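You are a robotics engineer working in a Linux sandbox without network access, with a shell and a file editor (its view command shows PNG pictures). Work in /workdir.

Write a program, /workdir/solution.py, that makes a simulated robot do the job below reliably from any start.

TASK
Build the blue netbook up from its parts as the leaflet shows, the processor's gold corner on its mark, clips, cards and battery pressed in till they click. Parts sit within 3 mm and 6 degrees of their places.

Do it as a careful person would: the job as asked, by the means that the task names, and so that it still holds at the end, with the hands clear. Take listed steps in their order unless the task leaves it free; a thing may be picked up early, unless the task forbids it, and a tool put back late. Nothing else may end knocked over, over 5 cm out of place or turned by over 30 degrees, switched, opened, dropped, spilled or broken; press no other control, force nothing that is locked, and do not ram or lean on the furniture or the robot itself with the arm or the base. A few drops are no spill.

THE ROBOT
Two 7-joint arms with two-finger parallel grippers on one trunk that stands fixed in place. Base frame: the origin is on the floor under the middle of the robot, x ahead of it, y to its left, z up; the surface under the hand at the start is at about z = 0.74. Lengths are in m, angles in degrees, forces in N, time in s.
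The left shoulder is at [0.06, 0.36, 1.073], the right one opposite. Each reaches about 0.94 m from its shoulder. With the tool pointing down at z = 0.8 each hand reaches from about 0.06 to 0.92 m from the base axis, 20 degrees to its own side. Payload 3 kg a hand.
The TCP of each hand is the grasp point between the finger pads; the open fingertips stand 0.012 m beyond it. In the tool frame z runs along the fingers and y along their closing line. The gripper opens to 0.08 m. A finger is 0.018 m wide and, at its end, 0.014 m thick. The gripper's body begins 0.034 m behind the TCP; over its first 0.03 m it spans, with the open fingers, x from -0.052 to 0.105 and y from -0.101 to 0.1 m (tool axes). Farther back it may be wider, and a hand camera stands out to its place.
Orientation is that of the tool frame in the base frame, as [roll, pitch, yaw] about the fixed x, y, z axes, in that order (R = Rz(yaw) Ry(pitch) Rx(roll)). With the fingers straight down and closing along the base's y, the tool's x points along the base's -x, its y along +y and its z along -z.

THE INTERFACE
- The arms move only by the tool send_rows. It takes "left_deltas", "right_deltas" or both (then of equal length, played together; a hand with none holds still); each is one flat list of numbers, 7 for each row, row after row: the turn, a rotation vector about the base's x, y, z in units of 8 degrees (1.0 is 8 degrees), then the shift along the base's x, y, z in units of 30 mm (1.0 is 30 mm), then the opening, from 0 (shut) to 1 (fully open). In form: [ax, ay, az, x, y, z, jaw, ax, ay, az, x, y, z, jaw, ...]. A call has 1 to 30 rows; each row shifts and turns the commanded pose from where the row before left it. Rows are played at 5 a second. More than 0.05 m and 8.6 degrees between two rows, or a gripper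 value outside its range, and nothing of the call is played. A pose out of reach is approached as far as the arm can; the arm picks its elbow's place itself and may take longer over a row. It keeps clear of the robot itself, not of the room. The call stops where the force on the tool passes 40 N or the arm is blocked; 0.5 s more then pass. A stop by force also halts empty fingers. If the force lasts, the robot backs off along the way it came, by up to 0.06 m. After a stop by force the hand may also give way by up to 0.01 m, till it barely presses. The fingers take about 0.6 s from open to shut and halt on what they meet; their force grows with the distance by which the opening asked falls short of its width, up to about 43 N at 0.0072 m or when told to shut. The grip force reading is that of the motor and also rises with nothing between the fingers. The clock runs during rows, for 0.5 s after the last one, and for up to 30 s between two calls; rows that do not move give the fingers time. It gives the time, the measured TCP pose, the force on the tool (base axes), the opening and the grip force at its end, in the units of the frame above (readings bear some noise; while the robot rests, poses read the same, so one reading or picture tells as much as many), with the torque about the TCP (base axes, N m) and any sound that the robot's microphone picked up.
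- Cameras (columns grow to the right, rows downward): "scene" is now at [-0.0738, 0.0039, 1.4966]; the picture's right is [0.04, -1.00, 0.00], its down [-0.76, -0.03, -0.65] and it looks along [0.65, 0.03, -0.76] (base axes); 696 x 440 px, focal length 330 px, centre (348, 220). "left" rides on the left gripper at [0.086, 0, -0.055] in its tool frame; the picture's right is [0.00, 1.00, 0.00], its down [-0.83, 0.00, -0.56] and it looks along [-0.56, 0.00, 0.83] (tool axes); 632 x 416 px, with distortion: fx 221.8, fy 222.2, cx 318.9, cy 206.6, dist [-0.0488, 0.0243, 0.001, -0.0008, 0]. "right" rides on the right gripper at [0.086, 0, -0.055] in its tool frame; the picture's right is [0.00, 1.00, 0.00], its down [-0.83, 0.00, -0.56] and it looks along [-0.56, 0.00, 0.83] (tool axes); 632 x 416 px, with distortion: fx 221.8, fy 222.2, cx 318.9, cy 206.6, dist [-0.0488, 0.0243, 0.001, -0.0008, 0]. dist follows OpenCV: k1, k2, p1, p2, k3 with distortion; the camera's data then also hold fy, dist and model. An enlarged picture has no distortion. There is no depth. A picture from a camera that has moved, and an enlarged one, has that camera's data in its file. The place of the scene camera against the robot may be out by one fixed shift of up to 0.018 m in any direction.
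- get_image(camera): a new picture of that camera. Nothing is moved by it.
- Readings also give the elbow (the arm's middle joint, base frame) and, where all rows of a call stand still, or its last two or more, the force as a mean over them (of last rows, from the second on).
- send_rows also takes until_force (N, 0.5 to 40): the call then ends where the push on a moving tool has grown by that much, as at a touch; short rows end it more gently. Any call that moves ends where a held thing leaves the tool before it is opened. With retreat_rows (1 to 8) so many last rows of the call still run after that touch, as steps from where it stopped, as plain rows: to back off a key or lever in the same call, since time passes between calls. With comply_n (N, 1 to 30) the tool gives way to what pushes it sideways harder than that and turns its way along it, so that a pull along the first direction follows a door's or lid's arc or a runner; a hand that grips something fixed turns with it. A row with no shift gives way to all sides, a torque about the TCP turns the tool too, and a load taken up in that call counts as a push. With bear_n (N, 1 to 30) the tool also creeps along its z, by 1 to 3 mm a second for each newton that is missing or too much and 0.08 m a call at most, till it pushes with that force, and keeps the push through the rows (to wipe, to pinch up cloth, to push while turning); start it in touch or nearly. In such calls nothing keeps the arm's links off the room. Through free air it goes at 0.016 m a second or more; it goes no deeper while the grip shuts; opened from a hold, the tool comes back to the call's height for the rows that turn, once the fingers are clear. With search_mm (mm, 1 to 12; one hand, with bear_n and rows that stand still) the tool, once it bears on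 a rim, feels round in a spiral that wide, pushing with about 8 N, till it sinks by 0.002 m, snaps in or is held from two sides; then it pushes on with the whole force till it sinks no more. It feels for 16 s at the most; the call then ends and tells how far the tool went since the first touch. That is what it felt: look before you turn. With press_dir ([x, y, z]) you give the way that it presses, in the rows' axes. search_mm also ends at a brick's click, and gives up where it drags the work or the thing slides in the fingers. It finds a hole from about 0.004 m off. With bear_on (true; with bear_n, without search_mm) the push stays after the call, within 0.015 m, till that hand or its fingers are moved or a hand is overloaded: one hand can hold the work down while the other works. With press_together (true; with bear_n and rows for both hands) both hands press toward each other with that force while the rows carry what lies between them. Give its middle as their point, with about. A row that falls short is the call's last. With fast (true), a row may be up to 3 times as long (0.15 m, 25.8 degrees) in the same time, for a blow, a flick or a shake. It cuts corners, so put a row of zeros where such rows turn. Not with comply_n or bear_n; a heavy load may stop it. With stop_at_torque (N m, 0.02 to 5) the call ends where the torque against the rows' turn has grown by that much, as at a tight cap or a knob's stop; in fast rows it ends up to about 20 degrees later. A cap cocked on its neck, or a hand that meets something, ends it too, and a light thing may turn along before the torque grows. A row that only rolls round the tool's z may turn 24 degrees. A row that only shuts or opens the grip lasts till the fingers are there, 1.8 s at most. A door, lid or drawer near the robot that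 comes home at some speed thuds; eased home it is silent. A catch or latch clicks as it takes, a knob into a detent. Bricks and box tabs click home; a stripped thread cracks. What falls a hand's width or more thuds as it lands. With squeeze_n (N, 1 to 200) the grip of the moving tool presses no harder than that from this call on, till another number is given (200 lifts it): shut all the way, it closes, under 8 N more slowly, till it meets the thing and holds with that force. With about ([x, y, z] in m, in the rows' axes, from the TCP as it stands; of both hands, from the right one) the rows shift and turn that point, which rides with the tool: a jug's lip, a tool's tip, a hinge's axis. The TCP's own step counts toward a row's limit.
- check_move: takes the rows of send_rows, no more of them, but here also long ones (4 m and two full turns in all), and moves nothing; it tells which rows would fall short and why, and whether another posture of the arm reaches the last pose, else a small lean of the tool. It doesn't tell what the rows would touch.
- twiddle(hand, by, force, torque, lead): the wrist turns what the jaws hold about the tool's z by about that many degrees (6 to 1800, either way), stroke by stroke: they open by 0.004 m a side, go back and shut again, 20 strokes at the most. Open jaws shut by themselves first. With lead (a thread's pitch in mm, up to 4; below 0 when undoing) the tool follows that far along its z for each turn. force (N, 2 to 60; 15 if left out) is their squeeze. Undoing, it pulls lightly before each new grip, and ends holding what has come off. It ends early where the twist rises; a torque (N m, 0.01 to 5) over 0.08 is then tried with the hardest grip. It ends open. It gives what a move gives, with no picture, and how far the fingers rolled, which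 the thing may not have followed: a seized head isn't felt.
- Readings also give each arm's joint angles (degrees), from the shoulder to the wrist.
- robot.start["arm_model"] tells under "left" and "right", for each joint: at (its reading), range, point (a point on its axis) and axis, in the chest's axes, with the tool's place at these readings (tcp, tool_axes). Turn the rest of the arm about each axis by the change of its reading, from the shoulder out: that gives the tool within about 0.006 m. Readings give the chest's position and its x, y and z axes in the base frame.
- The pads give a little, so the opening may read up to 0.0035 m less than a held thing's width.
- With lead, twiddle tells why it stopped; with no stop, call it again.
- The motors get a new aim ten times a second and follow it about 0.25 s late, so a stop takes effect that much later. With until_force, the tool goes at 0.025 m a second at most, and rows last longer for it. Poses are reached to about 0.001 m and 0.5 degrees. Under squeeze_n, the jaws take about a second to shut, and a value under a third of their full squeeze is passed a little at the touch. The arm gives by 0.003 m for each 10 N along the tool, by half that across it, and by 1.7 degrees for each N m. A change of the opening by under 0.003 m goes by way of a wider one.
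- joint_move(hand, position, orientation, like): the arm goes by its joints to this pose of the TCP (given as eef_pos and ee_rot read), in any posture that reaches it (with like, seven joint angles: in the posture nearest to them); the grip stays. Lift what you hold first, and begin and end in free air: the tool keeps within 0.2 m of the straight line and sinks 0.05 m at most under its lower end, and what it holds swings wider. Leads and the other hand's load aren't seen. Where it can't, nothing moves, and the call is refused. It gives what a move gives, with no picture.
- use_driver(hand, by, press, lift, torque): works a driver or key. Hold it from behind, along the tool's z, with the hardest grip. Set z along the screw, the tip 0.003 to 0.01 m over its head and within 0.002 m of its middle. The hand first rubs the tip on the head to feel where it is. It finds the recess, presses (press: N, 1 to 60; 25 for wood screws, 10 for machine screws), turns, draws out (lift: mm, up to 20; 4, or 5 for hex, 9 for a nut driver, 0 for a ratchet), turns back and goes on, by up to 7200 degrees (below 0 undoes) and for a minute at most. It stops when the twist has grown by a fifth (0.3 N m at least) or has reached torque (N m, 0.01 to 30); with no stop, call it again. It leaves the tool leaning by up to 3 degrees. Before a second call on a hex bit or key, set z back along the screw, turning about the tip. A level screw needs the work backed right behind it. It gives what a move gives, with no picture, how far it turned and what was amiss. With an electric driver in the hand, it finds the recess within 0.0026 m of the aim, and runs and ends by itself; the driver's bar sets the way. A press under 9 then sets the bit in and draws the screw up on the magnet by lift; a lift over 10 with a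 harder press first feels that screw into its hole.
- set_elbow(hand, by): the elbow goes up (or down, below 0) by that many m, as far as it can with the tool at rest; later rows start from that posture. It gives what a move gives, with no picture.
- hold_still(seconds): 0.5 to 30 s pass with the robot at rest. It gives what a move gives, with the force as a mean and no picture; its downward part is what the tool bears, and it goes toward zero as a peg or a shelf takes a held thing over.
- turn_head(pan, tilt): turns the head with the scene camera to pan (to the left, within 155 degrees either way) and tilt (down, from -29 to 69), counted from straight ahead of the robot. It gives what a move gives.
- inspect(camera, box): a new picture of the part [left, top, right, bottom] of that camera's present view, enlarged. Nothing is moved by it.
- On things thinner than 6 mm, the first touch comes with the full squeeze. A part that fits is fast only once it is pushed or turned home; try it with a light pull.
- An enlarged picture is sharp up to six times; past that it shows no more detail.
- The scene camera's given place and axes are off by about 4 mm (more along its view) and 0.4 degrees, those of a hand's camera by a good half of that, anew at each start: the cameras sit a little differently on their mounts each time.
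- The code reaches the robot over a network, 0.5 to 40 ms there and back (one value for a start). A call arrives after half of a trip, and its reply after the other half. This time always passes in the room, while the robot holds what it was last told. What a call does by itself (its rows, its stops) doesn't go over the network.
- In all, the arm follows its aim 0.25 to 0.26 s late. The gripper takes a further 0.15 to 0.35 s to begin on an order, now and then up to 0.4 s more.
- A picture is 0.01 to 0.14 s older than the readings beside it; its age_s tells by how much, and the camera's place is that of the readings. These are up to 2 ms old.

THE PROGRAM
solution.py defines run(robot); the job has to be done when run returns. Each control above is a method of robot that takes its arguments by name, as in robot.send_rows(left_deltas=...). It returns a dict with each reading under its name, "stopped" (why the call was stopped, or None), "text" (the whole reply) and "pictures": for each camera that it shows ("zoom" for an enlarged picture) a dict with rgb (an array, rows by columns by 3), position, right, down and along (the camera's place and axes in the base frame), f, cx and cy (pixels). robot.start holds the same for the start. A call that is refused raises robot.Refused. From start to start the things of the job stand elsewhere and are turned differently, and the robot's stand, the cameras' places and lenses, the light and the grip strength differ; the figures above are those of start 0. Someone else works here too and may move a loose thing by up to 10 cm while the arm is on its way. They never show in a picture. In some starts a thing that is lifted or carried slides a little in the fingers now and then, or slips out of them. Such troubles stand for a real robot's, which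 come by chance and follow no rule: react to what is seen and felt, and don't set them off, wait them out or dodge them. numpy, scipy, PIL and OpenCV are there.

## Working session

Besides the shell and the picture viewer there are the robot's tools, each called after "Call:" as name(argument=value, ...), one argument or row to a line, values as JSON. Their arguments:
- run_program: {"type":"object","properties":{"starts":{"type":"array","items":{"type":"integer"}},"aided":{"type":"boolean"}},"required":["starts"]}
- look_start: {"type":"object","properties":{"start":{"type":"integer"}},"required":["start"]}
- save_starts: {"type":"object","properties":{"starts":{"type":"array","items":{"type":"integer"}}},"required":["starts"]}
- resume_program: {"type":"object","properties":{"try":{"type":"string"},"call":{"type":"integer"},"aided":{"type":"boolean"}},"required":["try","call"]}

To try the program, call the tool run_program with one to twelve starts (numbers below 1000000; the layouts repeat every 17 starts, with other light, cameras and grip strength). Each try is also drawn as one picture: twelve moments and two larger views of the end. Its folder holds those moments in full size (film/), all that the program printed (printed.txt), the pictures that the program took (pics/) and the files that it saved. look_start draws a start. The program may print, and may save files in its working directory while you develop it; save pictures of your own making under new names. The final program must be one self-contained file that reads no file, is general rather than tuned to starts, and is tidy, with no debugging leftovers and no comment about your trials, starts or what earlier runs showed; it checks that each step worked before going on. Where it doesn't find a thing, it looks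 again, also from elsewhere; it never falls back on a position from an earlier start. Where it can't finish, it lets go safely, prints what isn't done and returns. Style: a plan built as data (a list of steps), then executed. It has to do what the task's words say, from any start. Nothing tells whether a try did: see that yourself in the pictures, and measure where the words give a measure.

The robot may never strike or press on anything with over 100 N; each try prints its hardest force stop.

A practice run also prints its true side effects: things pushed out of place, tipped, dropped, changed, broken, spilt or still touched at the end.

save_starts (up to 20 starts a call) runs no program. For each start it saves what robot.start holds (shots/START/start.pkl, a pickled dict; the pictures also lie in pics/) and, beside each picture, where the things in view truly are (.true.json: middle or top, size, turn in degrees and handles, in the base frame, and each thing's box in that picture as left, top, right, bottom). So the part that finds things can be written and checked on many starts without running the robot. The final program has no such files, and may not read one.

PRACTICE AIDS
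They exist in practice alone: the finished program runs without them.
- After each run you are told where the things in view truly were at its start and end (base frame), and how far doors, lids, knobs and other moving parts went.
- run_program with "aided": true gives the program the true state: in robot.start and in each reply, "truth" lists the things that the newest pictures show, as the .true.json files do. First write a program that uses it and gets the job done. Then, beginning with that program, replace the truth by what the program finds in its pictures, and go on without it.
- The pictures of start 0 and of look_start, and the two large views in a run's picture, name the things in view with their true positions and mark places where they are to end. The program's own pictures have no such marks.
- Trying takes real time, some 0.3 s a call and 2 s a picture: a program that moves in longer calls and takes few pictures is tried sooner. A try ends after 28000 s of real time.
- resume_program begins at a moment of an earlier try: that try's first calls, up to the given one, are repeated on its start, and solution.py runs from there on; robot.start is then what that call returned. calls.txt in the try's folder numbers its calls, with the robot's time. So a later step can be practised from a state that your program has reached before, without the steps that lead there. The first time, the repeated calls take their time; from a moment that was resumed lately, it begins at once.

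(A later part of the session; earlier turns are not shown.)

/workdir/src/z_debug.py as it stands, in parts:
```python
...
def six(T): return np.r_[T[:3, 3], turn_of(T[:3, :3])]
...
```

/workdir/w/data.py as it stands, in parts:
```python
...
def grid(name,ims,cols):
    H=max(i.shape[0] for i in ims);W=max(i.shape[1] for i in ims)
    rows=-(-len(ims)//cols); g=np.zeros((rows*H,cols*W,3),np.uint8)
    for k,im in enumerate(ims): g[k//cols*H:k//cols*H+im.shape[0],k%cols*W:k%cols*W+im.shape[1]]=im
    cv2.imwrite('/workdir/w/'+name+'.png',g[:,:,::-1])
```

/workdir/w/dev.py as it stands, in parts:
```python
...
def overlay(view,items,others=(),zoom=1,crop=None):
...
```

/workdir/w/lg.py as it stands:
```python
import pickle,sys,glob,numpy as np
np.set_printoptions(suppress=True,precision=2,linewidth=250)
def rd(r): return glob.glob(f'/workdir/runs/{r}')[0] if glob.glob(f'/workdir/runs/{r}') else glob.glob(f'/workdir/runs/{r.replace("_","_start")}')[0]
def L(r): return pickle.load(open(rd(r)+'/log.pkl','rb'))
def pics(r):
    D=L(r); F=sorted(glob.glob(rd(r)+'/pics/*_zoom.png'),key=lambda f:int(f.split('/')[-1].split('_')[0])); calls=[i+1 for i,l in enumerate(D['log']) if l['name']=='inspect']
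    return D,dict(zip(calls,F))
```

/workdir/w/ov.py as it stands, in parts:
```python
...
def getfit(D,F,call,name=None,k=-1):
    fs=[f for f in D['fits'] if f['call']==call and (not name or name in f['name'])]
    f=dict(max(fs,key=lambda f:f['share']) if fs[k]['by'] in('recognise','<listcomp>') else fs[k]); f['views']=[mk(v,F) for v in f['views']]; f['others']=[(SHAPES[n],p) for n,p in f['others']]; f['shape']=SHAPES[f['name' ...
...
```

```bash
cd /workdir/w; export OMP_NUM_THREADS=1; python3 - <<'E'
from ov import *
D,F=pics('016_16'); ims=[]
for c,n,vi in ((253,'heat',0),(249,'heat',0),(249,'heat',1),(341,'heat',0)):
    f=getfit(D,F,c,n); v=f['views'][vi]; ims.append(overlay(v,[(f['shape'],f['pose'])],f['others'],zoom=1.55)); print(f['share'],six(f['pose']))
grid('a',ims,2)
E
```

```text
0.28880488841692836 [540.92 308.45 751.79  -1.58   0.13 -14.5 ]
0.6871271298188366 [541.16 309.82 752.37  -2.28  -0.16 -14.95]
0.6871271298188366 [541.16 309.82 752.37  -2.28  -0.16 -14.95]
0.741189815452327 [430.59  84.27 759.09  -1.51  -0.01   3.47]
```

View /workdir/w/a.png

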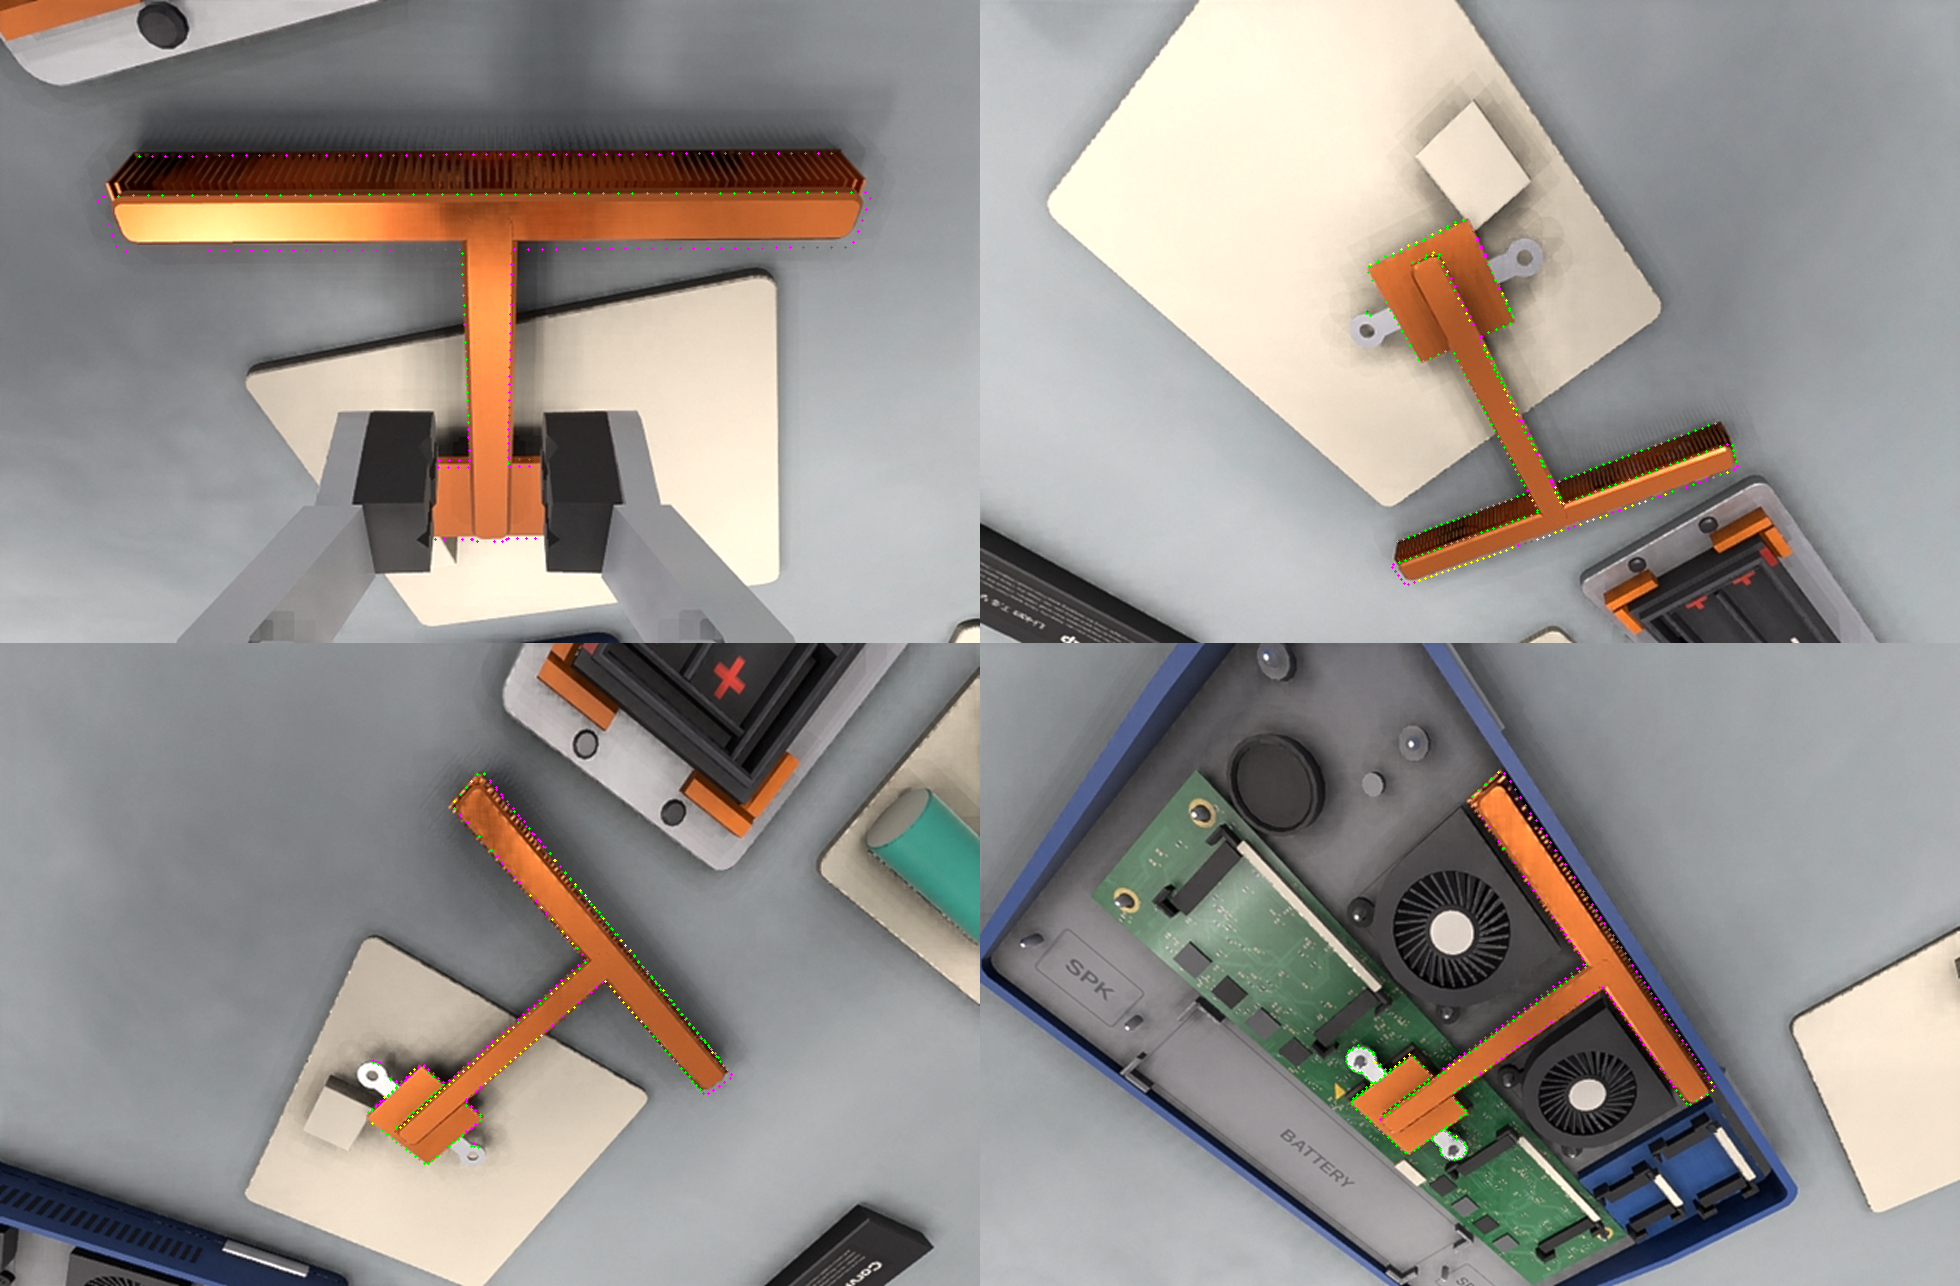

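```bash
cd /workdir && ls && wc -l src/* && cat build.sh && cat src/a_shapes.py
```

```text
build.sh
old
pics
runs
shots
solution.py
src
start0
w
  274 src/a_shapes.py
  249 src/b_vision.py
  159 src/c_arm.py
   65 src/d_plan.py
  321 src/e_bench.py
  155 src/f_ways.py
  239 src/g_build.py
   38 src/z_debug.py
 1500 total
#!/bin/bash
cd /workdir; cat src/[a-y]_*.py src/z_debug.py "$@" > solution.py; python3 -c "import ast;ast.parse(open('solution.py').read())" && wc -l solution.py
"""Build the blue netbook up from its parts.

Lengths are in mm, angles in degrees, poses are 4 x 4 matrices in the base frame.
"""
from collections import Counter
from dataclasses import dataclass, field
from functools import partial
from itertools import cycle, dropwhile, islice, product, takewhile
from operator import attrgetter, itemgetter

import cv2
import numpy as np
from numpy.linalg import inv, norm
from scipy.ndimage import gaussian_filter1d
from scipy.optimize import least_squares
from scipy.spatial import ConvexHull, cKDTree
from scipy.spatial.transform import Rotation

TABLE = 740.0


# ---------------------------------------------------------------- poses

def wrap(angle):
    return (angle + 180) % 360 - 180


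def turn(vector):
    return Rotation.from_rotvec(vector, degrees=True).as_matrix()


def turn_of(matrix):
    return Rotation.from_matrix(matrix).as_rotvec(degrees=True)


def rigid(position, rotation):
    pose = np.eye(4)
    pose[:3, :3], pose[:3, 3] = rotation, position
    return pose


def at(x=0, y=0, z=0, yaw=0):
    return rigid((x, y, z), turn([0, 0, yaw]))


def twist(six):
    return rigid(six[:3], turn(six[3:6]))


def apply(pose, points):
    return np.asarray(points) @ pose[:3, :3].T + pose[:3, 3]


def yaw_of(pose):
    return np.degrees(np.arctan2(pose[1, 0] - pose[0, 1], pose[0, 0] + pose[1, 1]))


def raised(pose, height):
    return at(z=height) @ pose


def levelled(pose):
    return at(*pose[:3, 3], yaw_of(pose))


def tilt_of(pose):
    return np.degrees(np.arccos(min(1.0, abs(pose[2, 2]))))


# ---------------------------------------------------------------- shapes of the parts

GROUND, SHADE, UNKNOWN = (165, 167, 168), (26, 24, 26), (np.nan,) * 3
BLUE, FLOOR, BLACK, WHITE = (70, 90, 140), (138, 135, 136), (52, 51, 52), (238, 230, 220)
GREEN, GOLD, YELLOW, BROWN = (58, 105, 68), (195, 160, 85), (245, 195, 60), (75, 55, 40)
GREY, DARK, SILVER, COPPER = (100, 100, 104), (80, 78, 80), (175, 175, 180), (175, 95, 42)
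RED, PURPLE, NAVY, RUST = (198, 60, 55), (100, 68, 142), (60, 88, 155), (165, 62, 58)


def prism(outline, low, high, colour):
    """A convex upright solid, as (top corners, bottom corners, colour)."""
    ones = np.ones(len(outline))
    return np.c_[outline, high * ones], np.c_[outline, low * ones], colour


def box(x0, x1, y0, y1, low, high, colour):
    return prism([(x0, y0), (x1, y0), (x1, y1), (x0, y1)], low, high, colour)


def arc(x, y, rx, ry, first=0, last=337.5, count=16):
    angles = np.radians(np.linspace(first, last, count))
    return [(x + rx * np.cos(a), y + ry * np.sin(a)) for a in angles]


def disc(x, y, radius, low, high, colour):
    return prism(arc(x, y, radius * 1.012, radius * 1.012), low, high, colour)


def rounded(half_x, half_y, radius):
    x, y = half_x - radius, half_y - radius
    corners = ((x, y), (-x, y), (-x, -y), (x, -y))
    return [p for k, c in enumerate(corners) for p in arc(*c, radius, radius, 90 * k, 90 * k + 90, 4)]


def guides(x, y, half_x, half_y, leg, low, high, colour, wall=2.0):
    """The four L-shaped corner guides round a seat of that half size."""
    solids = []
    for sx in (-1, 1):
        for sy in (-1, 1):
            cx, cy = x + sx * (half_x + wall), y + sy * (half_y + wall)
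            solids += [box(cx, cx - sx * leg, cy, cy - sy * wall, low, high, colour),
                       box(cx, cx - sx * wall, cy, cy - sy * leg, low, high, colour)]
    return solids


def slot(x, y, half_x, half_y, low):
    """The rails, guides and connector that take a card."""
    rails = [box(x + s * (half_x - 7), x + s * (half_x - 1), y - half_y + 1, y + half_y - 1,
                 low, low + 4, BLACK) for s in (-1, 1)]
    plug = box(x - half_x + 5, x + half_x - 5, y + half_y + 0.5, y + half_y + 4, low, low + 5, WHITE)
    return rails + [plug] + guides(x, y, half_x + 0.3, half_y + 0.3, 7, low, low + 6.6, BLACK)


def chassis_solids():
    def rim(y):
        return np.interp(y, (-92.5, 33), (14.8, 26.7))

    def ring(half_x, half_y, radius):
        points = rounded(half_x, half_y, radius)
        return points[:8] + [(-half_x, 33)] + points[8:] + [(half_x, 33)]

    outer, inner = ring(135.1, 92.6, 8), ring(131, 88.3, 4)
    solids = [prism(inner, 0, 10.4, FLOOR), box(76, 126, 20, 84, 10, 16, BLUE), disc(-102, 34, 12.4, 10, 20.2, BLACK)]
    for k in range(len(outer)):
        quad = np.array([outer[k - 1], outer[k], inner[k], inner[k - 1]])
        solids.append(prism(quad, 1, rim(quad[:, 1]), BLUE))
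    pins = [disc(-103 + 18 * s, 64 + 8 * s, 1.7, 17, 23.2, UNKNOWN) for s in (-1, 1)]
    return solids + pins + slot(101, 66, 21, 11, 16) + slot(101, 35, 15, 11, 16)


def board_solids():
    solids = [box(-120, 120, -28, 28, 0, 1.6, GREEN), box(-18, 18, -18, 18, 1.6, 3.6, BROWN),
              box(-13.3, 13.3, -13.3, 13.3, 3.6, 3.85, GOLD), box(20, 34, -27.7, -22.1, 1.6, 3.9, WHITE),
              prism([(-14.3, -14.3), (-5.3, -14.3), (-14.3, -5.3)], 3.6, 3.9, YELLOW),
              prism([(-17.8, -18.2), (-23.2, -18.2), (-17.8, -23.5)], 1.6, 1.65, YELLOW)]
    for x, y in ((112, 20), (-112, 20), (-112, -20)):
        solids += [disc(x, y, 3.9, 1.6, 1.62, GOLD), disc(x, y, 2.1, 1.6, 1.64, GREY)]
    for x in (-91.4, -61.4, 52.7, 82.8):
        solids.append(box(x, x + 9, -23.8, -14.8, 1.6, 3.1, GREY))
    for x in (-76.4, -46.4, 37.7, 67.7):
        solids.append(box(x, x + 9, -23.8, -14.8, 1.6, 2.4, BLACK))
    for s in (-1, 1):
        solids += slot(70 * s, 6, 34, 15, 0.02) + [disc(26 * s, 0, 3.2, 1.6, 7.0, GREY)]
    return solids + guides(0, 0, 15.3, 15.3, 9.9, 3.6, 5.4, BROWN)


def processor_solids():
    return [box(-15, 15, -15, 15, 0, 1.3, GREEN), prism(rounded(11.4, 11.4, 2), 1.3, 3.0, SILVER),
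            prism([(-15, -15), (-5, -15), (-15, -5)], 1.3, 3.4, YELLOW)]


def fan_solids():
    body = prism([(26, 25), (-26, 25)] + arc(0, 0, 26, 25, 180, 360, 13), 0, 10, DARK)
    ears = [disc(22 * s, -20.8, 4.6, 0, 3.4, DARK) for s in (-1, 1)]
    return [body, *ears, disc(0, 0, 18.8, 10, 10.02, SHADE), disc(0, 0, 6.9, 10, 10.04, WHITE)]


def sink_solids():
    solids = [box(-16, 16, -16, 16, 0, 2, COPPER), box(-4.5, 4.5, -12, 90, 2, 5, COPPER),
              box(-66, 66, 84.7, 96.5, -8.7, 5, COPPER)]
    for s in (-1, 1):
        solids += [box(16 * s, 26 * s, -3.5, 3.5, 0, 1.6, SILVER), disc(26 * s, 0, 5.3, 0, 1.6, SILVER)]
    return solids


def card_solids(half_x, half_y, colour, chip_x, chip_y, label_x, label_y):
    return [box(-half_x, half_x, -half_y, half_y, 1.2, 2.4, colour), box(-chip_x, chip_x, *chip_y, 0, 3.6, BLACK),
            box(-label_x, label_x, *label_y, 3.6, 3.62, WHITE),
            box(1.5 - half_x, half_x - 1.5, half_y - 4.3, half_y - 0.2, 2.4, 2.42, GOLD)]


def usb_solids():
    solids = [box(-23, 23, -13, 13, 0, 1.6, PURPLE), box(7, 12, -11, 2, 1.6, 3.3, WHITE)]
    for s in (-1, 1):
        solids += [box(-11.1, 4.1, 0.7 * s, 12.2 * s, 1.6, 6.9, SILVER),
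                   disc(18 * s, 8 * s, 3.9, 1.6, 1.62, GOLD), disc(18 * s, 8 * s, 2.2, 1.6, 1.64, BLACK)]
    return solids


def speaker_solids():
    ears = [disc(19 * s, 0, 4.7, 0, 4.4, NAVY) for s in (-1, 1)]
    return [prism(rounded(15, 11, 3), 0, 9.5, DARK), *ears, prism(rounded(11.7, 7.7, 7), 9.5, 9.8, BLACK),
            prism(rounded(7.3, 3.8, 3.6), 9.8, 10.05, SILVER)]


def battery_solids():
    return [box(-75, 75, -21, 21, 0, 10.4, BLACK), box(20, 34, 25, 31, 4, 9, WHITE),
            box(32.5, 57, -12.5, 5.5, 10.4, 10.42, WHITE)]


class Shape:
    """A set of coloured convex solids, with points strung along their edges."""

    def __init__(self, solids):
        self.solids, corners = solids, [np.vstack(solid[:2]) for solid in solids]
        hulls = [np.unique(ConvexHull(c).equations.round(5), axis=0) for c in corners]
        most = max(map(len, hulls))
        self.planes = np.array([np.resize(h, (most, 4)) for h in hulls])
        self.bounds = np.array([(c.min(0), c.max(0)) for c in corners])
        self.colours = np.array([solid[2] for solid in solids], float)
        self.low, self.high = self.bounds[:, 0].min(0), self.bounds[:, 1].max(0)
        self.middle = (self.low + self.high) / 2
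        self.radius = max(norm(c[:, :2] - self.middle[:2], axis=1).max() for c in corners)
        spacing = np.clip(self.radius / 35, 0.6, 2.5)
        points, tangents = [], []
        for top, bottom, _ in solids:
            for loop in (top, bottom) if top[0, 2] - bottom[0, 2] > 0.5 else (top,):
                for a, b in zip(loop, np.roll(loop, 1, axis=0)):
                    count = max(1, round(norm(b - a) / spacing))
                    points += [a + (b - a) * (k + 0.5) / count for k in range(count)]
                    tangents += [(b - a) / norm(b - a)] * count
        self.points, self.tangents = np.array(points), np.array(tangents)

    def cast(self, origin, rays):
        """Where each ray first meets the shape, in lengths of the ray, and the colour there."""
        centres, radii = self.bounds.mean(1) - origin, norm(self.bounds[:, 1] - self.bounds[:, 0], axis=1) / 2
        along = rays / norm(rays, axis=1, keepdims=True) @ centres.T
        ray, solid = np.nonzero((centres ** 2).sum(1) - along ** 2 < radii ** 2)
        slope = np.einsum('pkj,pj->pk', self.planes[solid, :, :3], rays[ray]) + 1e-12
        cross = -(self.planes[..., :3] @ origin + self.planes[..., 3])[solid] / slope
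        entries = np.where(slope < 0, cross, 0)
        enter, leave = entries.max(1, initial=0), np.where(slope > 0, cross, np.inf).min(1, initial=np.inf)
        hits = np.flatnonzero(enter < leave)
        hits = hits[np.argsort(-enter[hits])]
        facing_up = self.planes[solid[hits], entries[hits].argmax(1), 2] > 0.5
        depth, colour = np.full(len(rays), np.inf), np.tile(np.float64(GROUND), (len(rays), 1))
        depth[ray[hits]] = enter[hits]
        colour[ray[hits]] = self.colours[solid[hits]] * np.where(facing_up, 1, 0.42)[:, None]
        return depth, colour


def cast(bodies, origin, rays, backdrop=()):
    """Where each ray first meets one of the posed shapes, and the colour there, or else that of the backdrop."""
    depth, ways = np.full(len(rays), np.inf), rays / norm(rays, axis=1, keepdims=True)
    colour = cast(backdrop, origin, rays)[1] if backdrop else np.tile(np.float64(GROUND), (len(rays), 1))
    for shape, pose in bodies:
        middle = apply(pose, shape.middle) - origin
        near = np.flatnonzero(middle @ middle - (ways @ middle) ** 2 < norm(shape.high - shape.middle) ** 2)
        d, c = shape.cast(apply(inv(pose), origin), rays[near] @ pose[:3, :3])
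        first = d < depth[near]
        depth[near[first]], colour[near[first]] = d[first], c[first]
    return depth, colour


SHAPES = {
    'chassis': Shape(chassis_solids()),
    'main board': Shape(board_solids()),
    'processor': Shape(processor_solids()),
    'fan': Shape(fan_solids()),
    'heat sink': Shape(sink_solids()),
    'clip': Shape([disc(0, 0, 5.9, 0, 5.6, RED)]),
    'memory module': Shape(card_solids(34, 15, NAVY, 32.5, (-14.2, 8.7), 20.5, (-9.8, 1.2))),
    'wireless card': Shape(card_solids(15, 11, RUST, 13.5, (-10, 5), 9, (-7.3, 0.7))),
    'storage card': Shape(card_solids(21, 11, BLACK, 19.5, (-10, 5), 12.5, (-7.5, 0.5))),
    'clock cell': Shape([disc(0, 0, 10, 0, 3.6, YELLOW)]),
    'USB board': Shape(usb_solids()),
    'speaker': Shape(speaker_solids()),
    'battery': Shape(battery_solids()),
}


FINGER = Shape([box(-9.5, 9.5, 0, 15, -0.3, 19, UNKNOWN),
                (box(-11, 11, 8, 28, 0, 37, UNKNOWN)[0], box(-9.5, 9.5, 0, 15, 17, 0, UNKNOWN)[1], UNKNOWN),
                box(-11, 11, 8, 28, 36, 50, UNKNOWN)])
PALM = Shape([box(-13.5, 36, -101, 101, 46.3, 110, UNKNOWN)])
```

```bash
cd /workdir && cat src/b_vision.py src/c_arm.py
```

```text
# ---------------------------------------------------------------- seeing

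class View:
    """An undistorted picture with its camera.

    robot: the robot's own bodies that may show in it. backdrop: the bodies on which a part that is sought may lie.
    """

    def __init__(self, picture, given, mount, gain, robot):
        self.given, self.pose, self.robot, self.backdrop = given, given @ mount, robot, ()
        self.focal, self.centre = picture['f'], np.array([picture['cx'], picture['cy']]) - 0.5
        self.rgb = (picture['rgb'] * gain).astype(np.float32)

    def project(self, points, pose=None):
        local = apply(inv(self.pose if pose is None else pose), points)
        return self.centre + self.focal * local[..., :2] / np.maximum(local[..., 2:], 1)

    def rays(self, pixels):
        return np.c_[(pixels - self.centre) / self.focal, np.ones(len(pixels))] @ self.pose[:3, :3].T

    def holds(self, pixels, margin=0):
        return ((pixels >= margin) & (pixels <= np.array(self.rgb.shape[1::-1]) - 1 - margin)).all(-1)

    def pixel_size(self, point):
        return apply(inv(self.pose), point)[2] / self.focal

    def sample(self, pixels, blur=0.0):
        image = cv2.GaussianBlur(self.rgb, (0, 0), blur) if blur > 0.3 else self.rgb
        return cv2.remap(image, pixels.astype(np.float32), None, cv2.INTER_LINEAR, borderMode=cv2.BORDER_REPLICATE)


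class Edges:
    """The edges of a posed shape that a view should show, and the colour step expected at each."""

    def __init__(self, shape, pose, view, others):
        bodies, eye = [(shape, pose), *others, *view.robot], view.pose[:3, 3]
        world = apply(pose, shape.points)
        keep = np.flatnonzero(view.holds(view.project(world), 4))
        rays = world[keep] - eye
        keep = keep[(1 - cast(bodies, eye, rays)[0]) * norm(rays, axis=1) < 0.4]
        pixels = view.project(world[keep])
        along = view.project(apply(pose, shape.points[keep] + 0.1 * shape.tangents[keep])) - pixels
        normals = along[:, ::-1] * [1, -1] / (norm(along, axis=1, keepdims=True) + 1e-9)
        before, after = (cast(bodies, eye, view.rays(pixels + s * 1.2 * normals), view.backdrop)[1] for s in (-1, 1))
        contrast = norm(after - before, axis=1)
        clear = contrast > 45
        self.view, self.points, self.normals = view, shape.points[keep][clear], normals[clear]
        self.before, self.after, self.contrast = before[clear], after[clear], contrast[clear]
        self.steps = (self.after - self.before) / self.contrast[:, None]
        self.found = self.weights = None

    def across(self, pose, camera=None):
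        """Each edge point's place in the picture, measured across its edge."""
        return (self.view.project(apply(pose, self.points), camera) * self.normals).sum(1)

    def profiles(self, pose, reach):
        """The strength of the expected colour step, and its merit, every half pixel across each edge."""
        offsets = np.arange(-2 * reach - 8, 2 * reach + 9) / 2
        pixels = self.view.project(apply(pose, self.points))
        strips = self.view.sample(pixels[:, None] + offsets[:, None] * self.normals[:, None], 0.6)
        rise = gaussian_filter1d(np.einsum('nkc,nc->nk', strips, self.steps), 1.5, axis=1, order=1)
        strength = (9 * rise / self.contrast[:, None])[:, 8:-8]
        unlike = ((strips[:, 4:-12] - self.before[:, None]) ** 2 + (strips[:, 12:-4] - self.after[:, None]) ** 2)
        return strength, np.clip(strength, 0, 0.6) * (0.15 + 0.85 / (1 + unlike.sum(-1) / 70 ** 2))

    def measure(self, pose, reach):
        """Find each edge in the picture, up to reach pixels from where the pose puts it."""
        strength, merit = self.profiles(pose, reach)
        offsets = np.arange(1 - 2 * reach, 2 * reach) / 2
        left, middle, right = strength[:, :-2], strength[:, 1:-1], strength[:, 2:]
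        merit = merit[:, 1:-1] * (middle > left) * (middle >= right) * np.exp(-(offsets / reach) ** 2)
        best = np.arange(len(merit)), merit.argmax(1)
        shift = (right - left)[best] / np.maximum(4 * (2 * middle - left - right)[best], 1e-6)
        self.found = self.across(pose) + offsets[best[1]] + np.clip(shift, -0.5, 0.5)
        self.weights = np.clip((middle[best] - 0.1) / 0.3, 0, 1) * (merit[best] > 0)

    def misses(self, pose, camera=None):
        return self.across(pose, camera) - self.found


def search(edges, posed):
    """The change of pose, in units of its spread, under which most edges fall on their colour steps."""
    rates = np.vstack([np.array([e.across(posed(d)) - e.across(posed(-d)) for d in np.eye(6) / 2]).T for e in edges])
    reach = int(np.clip(3 * norm(rates, axis=1).max(), 3, 80))
    merit = np.vstack([e.profiles(posed(np.zeros(6)), reach)[1] for e in edges])
    some = slice(None, None, len(rates) // 300 + 1)
    random, best = np.random.default_rng(0), np.zeros((1, 6))
    for width in (1.2, 0.6, 0.3, 0.15, 0.07):
        table = gaussian_filter1d(merit[some], max(1, reach * width / 16), axis=1)
        trials = np.repeat(best, 3000 // len(best), 0) + width * random.standard_normal((3000, 6))
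        columns = np.clip(np.rint(2 * (rates[some] @ trials.T + reach)), 0, 4 * reach).astype(int)
        score = np.take_along_axis(table, columns, 1).mean(0) * (1 - 0.004 * (trials ** 2).sum(1))
        best = trials[np.argsort(-score)[:30]]
    return best[0]


def fit(shape, pose, views, spread, others=(), pivot=None):
    """Fit a shape's edges to pictures. spread: how far it may be shifted along and turned about a pivot's axes.

    Returns the pose and the share of the visible edges that the pictures bear out.
    """
    pivot = pose @ at(*shape.middle) if pivot is None else pivot
    pixel, local = min(view.pixel_size(pivot[:3, 3]) for view in views), inv(pivot) @ pose

    def posed(change):
        return pivot @ twist(change * spread) @ local

    def residuals(change):
        misses = np.concatenate([e.misses(posed(change)) for e in edges])
        robust = np.sign(misses) * np.sqrt(weights * np.log1p((misses / 0.7) ** 2))
        return np.r_[robust * np.sqrt(15 / (weights.sum() + 15)) / (0.4 + 0.1 / pixel), change]

    change = np.zeros(6)
    for reach in (None, 4, 3, 2):
        if reach in (None, 4):
            edges = [Edges(shape, posed(change), view, others) for view in views]
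            edges = [e for e in edges if len(e.points) > 8]
        if not edges:
            return pose, 0.0
        if reach is None:
            change = search(edges, posed)
            continue
        for e in edges:
            e.measure(posed(change), reach)
        weights = np.concatenate([e.weights for e in edges])
        change = least_squares(residuals, change, method='lm', max_nfev=60).x
    agreeing = weights * (np.abs(np.concatenate([e.misses(posed(change)) for e in edges])) < 1 + 0.25 / pixel)
    return posed(change), agreeing.sum() / max(len(agreeing), 30)


def tones(rgb):
    """Lightness and two colour differences."""
    mix = np.float32([[0.33, 0.34, 0.33], [0.9, -0.9, 0], [0.45, 0.45, -0.9]])
    return rgb.astype(np.float32) @ mix.T


def top_view(views, plane, scale):
    """What the pictures show on a level grid of points, and what their backdrop would show there."""
    seen, behind = (np.tile(np.float32(GROUND), plane.shape[:2] + (1,)) for _ in range(2))
    pixels = [view.project(plane) for view in views]
    margins = np.array([np.minimum(p, np.array(view.rgb.shape[1::-1]) - 1 - p).min(-1) for view, p in zip(views, pixels)])
    for view, p, margin in zip(views, pixels, margins):
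        best, eye = (margin > 0) & (margin == margins.max(0)), view.pose[:3, 3]
        if best.any():
            seen[best] = view.sample(p, 0.4 * scale / view.pixel_size(plane[best].mean(0)))[best]
            behind[best] = cast(view.backdrop, eye, plane[best] - eye)[1]
    return tones(seen - GROUND), cv2.GaussianBlur(tones(np.nan_to_num(behind - GROUND)), (0, 0), 0.7)


def candidates(shape, views, rest, centre, half, scale, yaws, count):
    """The poses, lying flat at height rest, where the shape's top best explains what the backdrop doesn't."""
    size = int(shape.radius / scale) + 4
    xs, ys = (np.arange(-h - size * scale, h + size * scale, scale) + c for c, h in zip(centre, half))
    plane = np.stack(np.meshgrid(xs, ys, [rest + shape.high[2] * 0.7]), -1)[:, :, 0]
    seen, behind = top_view(views, plane, scale)
    news = seen - behind
    correlate = partial(cv2.matchTemplate, method=cv2.TM_CCORR)

    fine = (np.arange(3 * (2 * size + 1)) - 3 * size - 1) * scale / 3
    grid = np.stack(np.meshgrid(fine, fine, [0]), -1).reshape(-1, 3) + shape.middle
    depth, colour = shape.cast(np.array([0, 0, 1e4]), grid - [0, 0, 1e4])
    drawn = np.c_[tones(np.nan_to_num(colour - GROUND)), np.isfinite(depth)]
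    drawn = np.float32(drawn).reshape(len(fine), len(fine), 4)
    mixed, square = np.dstack([news, -(behind * news).sum(-1)]), np.dstack([-2 * behind, (behind ** 2).sum(-1)])
    energy, best, best_yaw = (news ** 2).sum(-1), -1.0, 0.0
    for yaw in yaws:
        spin = cv2.getRotationMatrix2D((3 * size + 1,) * 2, -yaw, 1)
        small = cv2.resize(cv2.warpAffine(drawn, spin, drawn.shape[:2]), (2 * size + 1,) * 2,
                           interpolation=cv2.INTER_AREA)
        mask = np.maximum(small[..., 3], 0.6 * cv2.dilate(small[..., 3], np.ones((5, 5))))
        pattern = cv2.GaussianBlur(small, (0, 0), 0.5)
        weighted = pattern * mask[..., None]
        light, own_light, own = correlate(news[..., 0], mask), weighted[..., 0].sum(), (weighted * pattern)[..., :3].sum()
        if behind.any():
            own_light = own_light - correlate(behind[..., 0], weighted[..., 3])
            own = own + correlate(square, weighted * pattern[..., 3:])
        discount = 0.91 / mask.sum()
        shared = correlate(mixed, weighted) - discount * light * own_light
        score = 2 * shared / (correlate(energy, mask) + own - discount * (light ** 2 + own_light ** 2))
        best, best_yaw = np.maximum(score, best), np.where(score > best, yaw, best_yaw)
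    found = []
    for _ in range(count):
        row, column = np.unravel_index(best.argmax(), best.shape)
        pose = at(xs[column + size], ys[row + size], rest, best_yaw[row, column]) @ at(*-shape.middle[:2])
        found.append((pose, best[row, column]))
        cv2.circle(best, (int(column), int(row)), int(min(shape.high[:2] - shape.low[:2]) * 0.8 / scale), -1, -1)
    return found


def calibrate(views, chassis):
    """How a hand camera truly sits on its mount, from several pictures of the chassis.

    Returns the mount's correction, the chassis' pose and the typical miss in pixels.
    """
    shape, p = SHAPES['chassis'], np.zeros(9)

    def misses(p):
        pose = chassis @ at(p[6], p[7], 0, p[8])
        return np.concatenate([e.weights * e.misses(pose, e.view.given @ twist(p)) for e in edges])

    for spread in ((5, 5, 3, 0.2, 0.2, 1), (1.5, 1.5, 1, 0.1, 0.1, 0.4)):
        edges = []
        for view in views:
            pose, share = fit(shape, chassis @ at(p[6], p[7], 0, p[8]), [view], spread)
            if share > 0.5:
                edges.append(Edges(shape, pose, view, ()))
                edges[-1].measure(pose, 2)
                edges[-1].weights *= np.abs(edges[-1].misses(pose)) < 1
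        if len(edges) < 3:
            return np.eye(4), chassis, np.inf
        p = least_squares(lambda p: np.r_[misses(p) * 0.1, p[:3] / 3, p[3:6] / 0.2], p, method='lm').x
        for view in views:
            view.pose = view.given @ twist(p)
    return twist(p), chassis @ at(p[6], p[7], 0, p[8]), np.sqrt(np.mean(misses(p) ** 2))


def relief(first, second, origin, normal):
    """The points that stand out from a plane, from two pictures taken side by side along it."""
    eye, base = first.pose[:3, 3], second.pose[:3, 3] - first.pose[:3, 3]
    across = np.cross(normal, base) / norm(base)
    frame, scale = rigid(origin, np.c_[np.cross(across, normal), across, normal]), 1.5
    steps = np.arange(-650, 650, scale)
    plane = apply(frame, np.stack([*np.meshgrid(steps, steps), np.zeros((len(steps),) * 2)], -1))
    pixels = [view.project(plane) for view in (first, second)]
    grey = [np.uint8(np.clip(view.sample(p).mean(-1) * 0.8, 0, 255)) for view, p in zip((first, second), pixels)]
    matcher = cv2.StereoSGBM_create(-8, 80, 7, 300, 2500, 1, 31, 15, 200, 1)
    shift = matcher.compute(*grey) / 16
    columns, rows = np.meshgrid(*[np.arange(len(steps), dtype=np.float32)] * 2)
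    a = np.float32(grey[0])
    b = cv2.remap(np.float32(grey[1]), columns - np.float32(shift), rows, cv2.INTER_LINEAR)
    a, b = (cv2.Sobel(cv2.GaussianBlur(image, (0, 0), 1), -1, 1, 0) / 8 for image in (a, b))
    aa, bb, ab = (cv2.blur(product, (7, 7)) for product in (a * a, b * b, a * b))
    sure = (shift > -8) & (np.abs(a) > 2.5) & (2 * ab > 0.9 * (aa + bb))
    sure &= first.holds(pixels[0], 8) & (pixels[0][..., 1] < 255) & second.holds(pixels[1], 8)
    rise = shift[sure] * scale / (norm(base) + shift[sure] * scale)
    return plane[sure] + (eye - plane[sure]) * rise[:, None]


def clutter(views):
    """The places on the table that none of the pictures shows bare."""
    grid = np.stack(np.meshgrid(np.arange(300, 1000, 6), np.arange(-560, 560, 6), [TABLE]), -1)[:, :, 0]
    bare = np.zeros(grid.shape[:2], bool)
    for view in views:
        pixels = view.project(grid)
        tone = tones(view.sample(pixels, 2) - GROUND)
        bare |= view.holds(pixels) & (np.abs(tone[..., 0] + 10) < 35) & (norm(tone[..., 1:], axis=-1) < 11)
    return grid[~bare]


# ---------------------------------------------------------------- the arms

FINGERTIPS = rigid([0, 0, 12.3], np.diag([-1.0, 1, -1]))
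HAND_BODY = ((-36, 36, 107, 42), (0, 60, 50, 42), (-111, 0, 20, 48), (-95, 95, 95, 105))


class Setback(Exception):
    """Something went otherwise than planned."""


def finger_boxes(opening):
    return (-9.7, 9.7, opening / 2 + 14.5, 0), (-12, 12, opening / 2 + 28, 24)


def intrusion(hand, boxes, points):
    """How far the points, or the table, stand up into a hand's boxes (x from, x to, half y, underside)."""
    x, y, z = apply(inv(hand), points).T
    lowest = apply(hand, [(a, b, low) for *ends, half, low in boxes for a in ends for b in (-half, half)])[:, 2].min()
    return max(TABLE - lowest, *(z[(x > x0) & (x < x1) & (np.abs(y) < half)].max(initial=-np.inf) - low
                                 for x0, x1, half, low in boxes))


class Arm:
    """One arm. Its pose is that of the fingertips: z up along the fingers, y along their closing line."""

    def __init__(self, robot, side):
        self.robot, self.side, self.sign = robot, side, 1 if side == 'left' else -1
        self.shoulder = np.array([60, 360 * self.sign, 1073])
        self.load, self.held, self.girth, self.clicks = None, None, 0, 0
        self.read(robot.start)
        self.lens = robot.start['pictures'][side]
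        u, _, v = np.linalg.svd(np.stack([self.lens[axis] for axis in ('right', 'down', 'along')], 1))
        self.camera = inv(self.pose) @ rigid(np.array(self.lens['position']) * 1000, u @ v)
        self.mount, self.gain, self.opening, self.parked = np.eye(4), np.ones(3), 0, False

    def read(self, reply):
        rotation = Rotation.from_euler('xyz', reply[self.side + '_ee_rot'], degrees=True).as_matrix()
        self.pose = rigid(np.array(reply[self.side + '_eef_pos']) * 1000, rotation) @ FINGERTIPS
        self.width = reply[self.side + '_width'] * 1000
        self.force = np.array(reply[self.side + '_contact_force'])
        self.elbow = np.array(reply[self.side + '_elbow']) * 1000
        self.clicks, self.steady = self.clicks + ('snap' in (reply.get('heard') or '')), False
        if self.load:
            self.load.pose = self.pose @ self.held
            if self.width < self.girth - 4:
                fallen, self.load = self.load, None
                fallen.pose, fallen.astray = at(*fallen.pose[:2, 3], TABLE, yaw_of(fallen.pose)), True
                raise Setback(f'the {fallen.name} slipped out of the fingers')

    def azimuth(self, point):
        return np.degrees(np.arctan2(point[1] - self.shoulder[1], point[0] - self.shoulder[0]))

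    def roll(self, pose):
        """How far the wrist's last joint is from the middle of its range."""
        return wrap(yaw_of(pose) - self.azimuth(pose[:3, 3]) + 45 * self.sign)

    def strain(self, pose):
        """0 for a pose that is easily reached, more near the arm's limits, infinite beyond them."""
        reach = (self.shoulder - pose[:3, 3]) @ pose[:3, :3] - [0, 0, 219]
        stretch, roll = np.hypot(norm(reach[:2]) - 88, reach[2]), abs(self.roll(pose))
        if stretch > 710 or roll > 152:
            return np.inf
        return max(0, stretch - 670) / 20 + max(0, roll - 130) / 20

    def line(self, start, goal, step=45):
        """Poses from start to goal, a row apart, that turn the way the wrist can."""
        yaws = [self.roll(p) + self.azimuth(p[:3, 3]) - 45 * self.sign for p in (start, goal)]
        a, b = (np.r_[p[:3, 3], turn_of(p[:3, :3] @ turn([0, 0, -yaw])), yaw] for p, yaw in zip((start, goal), yaws))
        count = int(np.ceil(max(norm((b - a)[:3]) / step, norm((b - a)[3:]) / 7.5, 1) - 1e-6))
        return [rigid(p[:3], turn(p[3:6]) @ turn([0, 0, p[6]])) for p in np.linspace(a, b, count + 1)[1:]]

    def send(self, path, **options):
        """Play a path from where the hand stands. Returns whether it was stopped on the way."""
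        tools = [pose @ inv(FINGERTIPS) for pose in (self.pose, *path)]
        rows = [[*turn_of(b[:3, :3] @ a[:3, :3].T) / 8, *(b - a)[:3, 3] / 30, min(self.opening / 80, 1)]
                for a, b in zip(tools, tools[1:])]
        for first in range(0, len(rows), 30):
            deltas = np.round(rows[first:first + 30], 6).ravel().tolist()
            reply = self.robot.send_rows(**{self.side + '_deltas': deltas}, **options)
            self.read(reply)
            if reply['stopped']:
                return True
        return False

    def move(self, goal, step=45, **options):
        return self.send(self.line(self.pose, goal, step), **options)

    def misses(self, goal):
        miss = inv(goal) @ self.pose
        return norm(miss[:3, 3]) > 8 or norm(turn_of(miss[:3, :3])) > 3

    def square(self):
        """Bring the elbow back over the arm if it has swung out, since the joints' ranges run out there."""
        if abs((self.elbow - self.shoulder) @ turn([0, 0, self.azimuth(self.pose[:3, 3])])[:, 1]) > 110:
            self.read(self.robot.set_elbow(hand=self.side, by=0.2))

    def swing(self, goal):
        """Go through free air by the joints, and end with the elbow over the arm."""
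        tool = goal @ inv(FINGERTIPS)
        like = [-self.sign * self.azimuth(goal[:3, 3]), 0, 0, 140, 0, 50, self.sign * self.roll(goal) - 45]
        self.read(self.robot.joint_move(
            hand=self.side, position=(tool[:3, 3] / 1000).tolist(), like=[float(angle) for angle in like],
            orientation=Rotation.from_matrix(tool[:3, :3]).as_euler('xyz', degrees=True).tolist()))

    def lift(self, height, step=5):
        self.move(raised(self.pose, height), step)

    def lower(self, depth, force=3):
        """Go slowly straight down, till a touch at the farthest. Returns whether there was one."""
        return self.move(raised(self.pose, -max(1, round(depth))), 1, until_force=force)

    def settle(self, goal):
        """Correct the pose, in the whole millimetres and half degrees that the arm takes."""
        for _ in range(3):
            shift, spin = (goal - self.pose)[:3, 3], turn_of(goal[:3, :3] @ self.pose[:3, :3].T)
            shift, spin = np.rint(shift) * (np.abs(shift) > 0.55), np.rint(2 * spin) / 2 * (np.abs(spin) > 0.3)
            if not (shift[:2].any() or spin.any()):
                break
            self.move(rigid(self.pose[:3, 3] + shift, turn(spin) @ self.pose[:3, :3]), 5)
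        if norm((goal - self.pose)[:3, 3]) > 2.5:
            raise Setback("the hand doesn't get there")

    def jaws(self, opening, **options):
        self.opening = opening
        self.send([self.pose], **options)

    def release(self, opening=None):
        """Open just enough to leave what is held, and draw back."""
        self.load = None
        self.jaws(opening or self.width + 3.6)
        self.send(self.line(self.pose, raised(self.pose, 9), 3) + [raised(self.pose, 20), raised(self.pose, 35)])

    def picture(self, points=None, box=(0, 0, 632, 416)):
        """A view from the hand's camera, enlarged so that it just holds the points, or else to a box."""
        if not self.steady:
            self.read(self.robot.hold_still(seconds=0.5))
            self.steady = True
        if points is not None:
            size = np.array(self.lens['rgb'].shape[1::-1])
            local = apply(inv(self.pose @ self.camera @ self.mount), points)
            pixels = self.lens['f'] * local[:, :2] / np.maximum(local[:, 2:], 10) + [self.lens['cx'], self.lens['cy']]
            low, high = np.clip(pixels.min(0) - 8, 0, size), np.clip(pixels.max(0) + 8, 0, size)
            half = size / 2 * max(0.2, ((high - low) / size).max())
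            middle = np.clip((low + high) / 2, half, size - half)
            box = np.r_[middle - half, middle + half]
        zoom = self.robot.inspect(camera=self.side, box=[int(v) for v in np.rint(box)])['pictures']['zoom']
        fingers = [(FINGER, self.pose @ at(yaw=yaw) @ at(y=self.width / 2)) for yaw in (0, 180)]
        return View(zoom, self.pose @ self.camera, self.mount, self.gain, [(PALM, self.pose), *fingers])

    def stance(self, eye, yaw, pitch=0):
        """The hand's pose that puts its camera at eye."""
        return rigid(eye, turn([0, 0, yaw]) @ turn([0, pitch, 0])) @ at(*-self.camera[:3, 3])

    def facing(self, point, distance, yaw, slant, pitch=0):
        """The hand's pose from which the camera sees a point at that slant from the vertical."""
        yaw += self.azimuth(point)
        return self.stance(point + turn([0, 0, yaw]) @ turn([0, -slant, 0]) @ [0, 0, distance], yaw, pitch)
```

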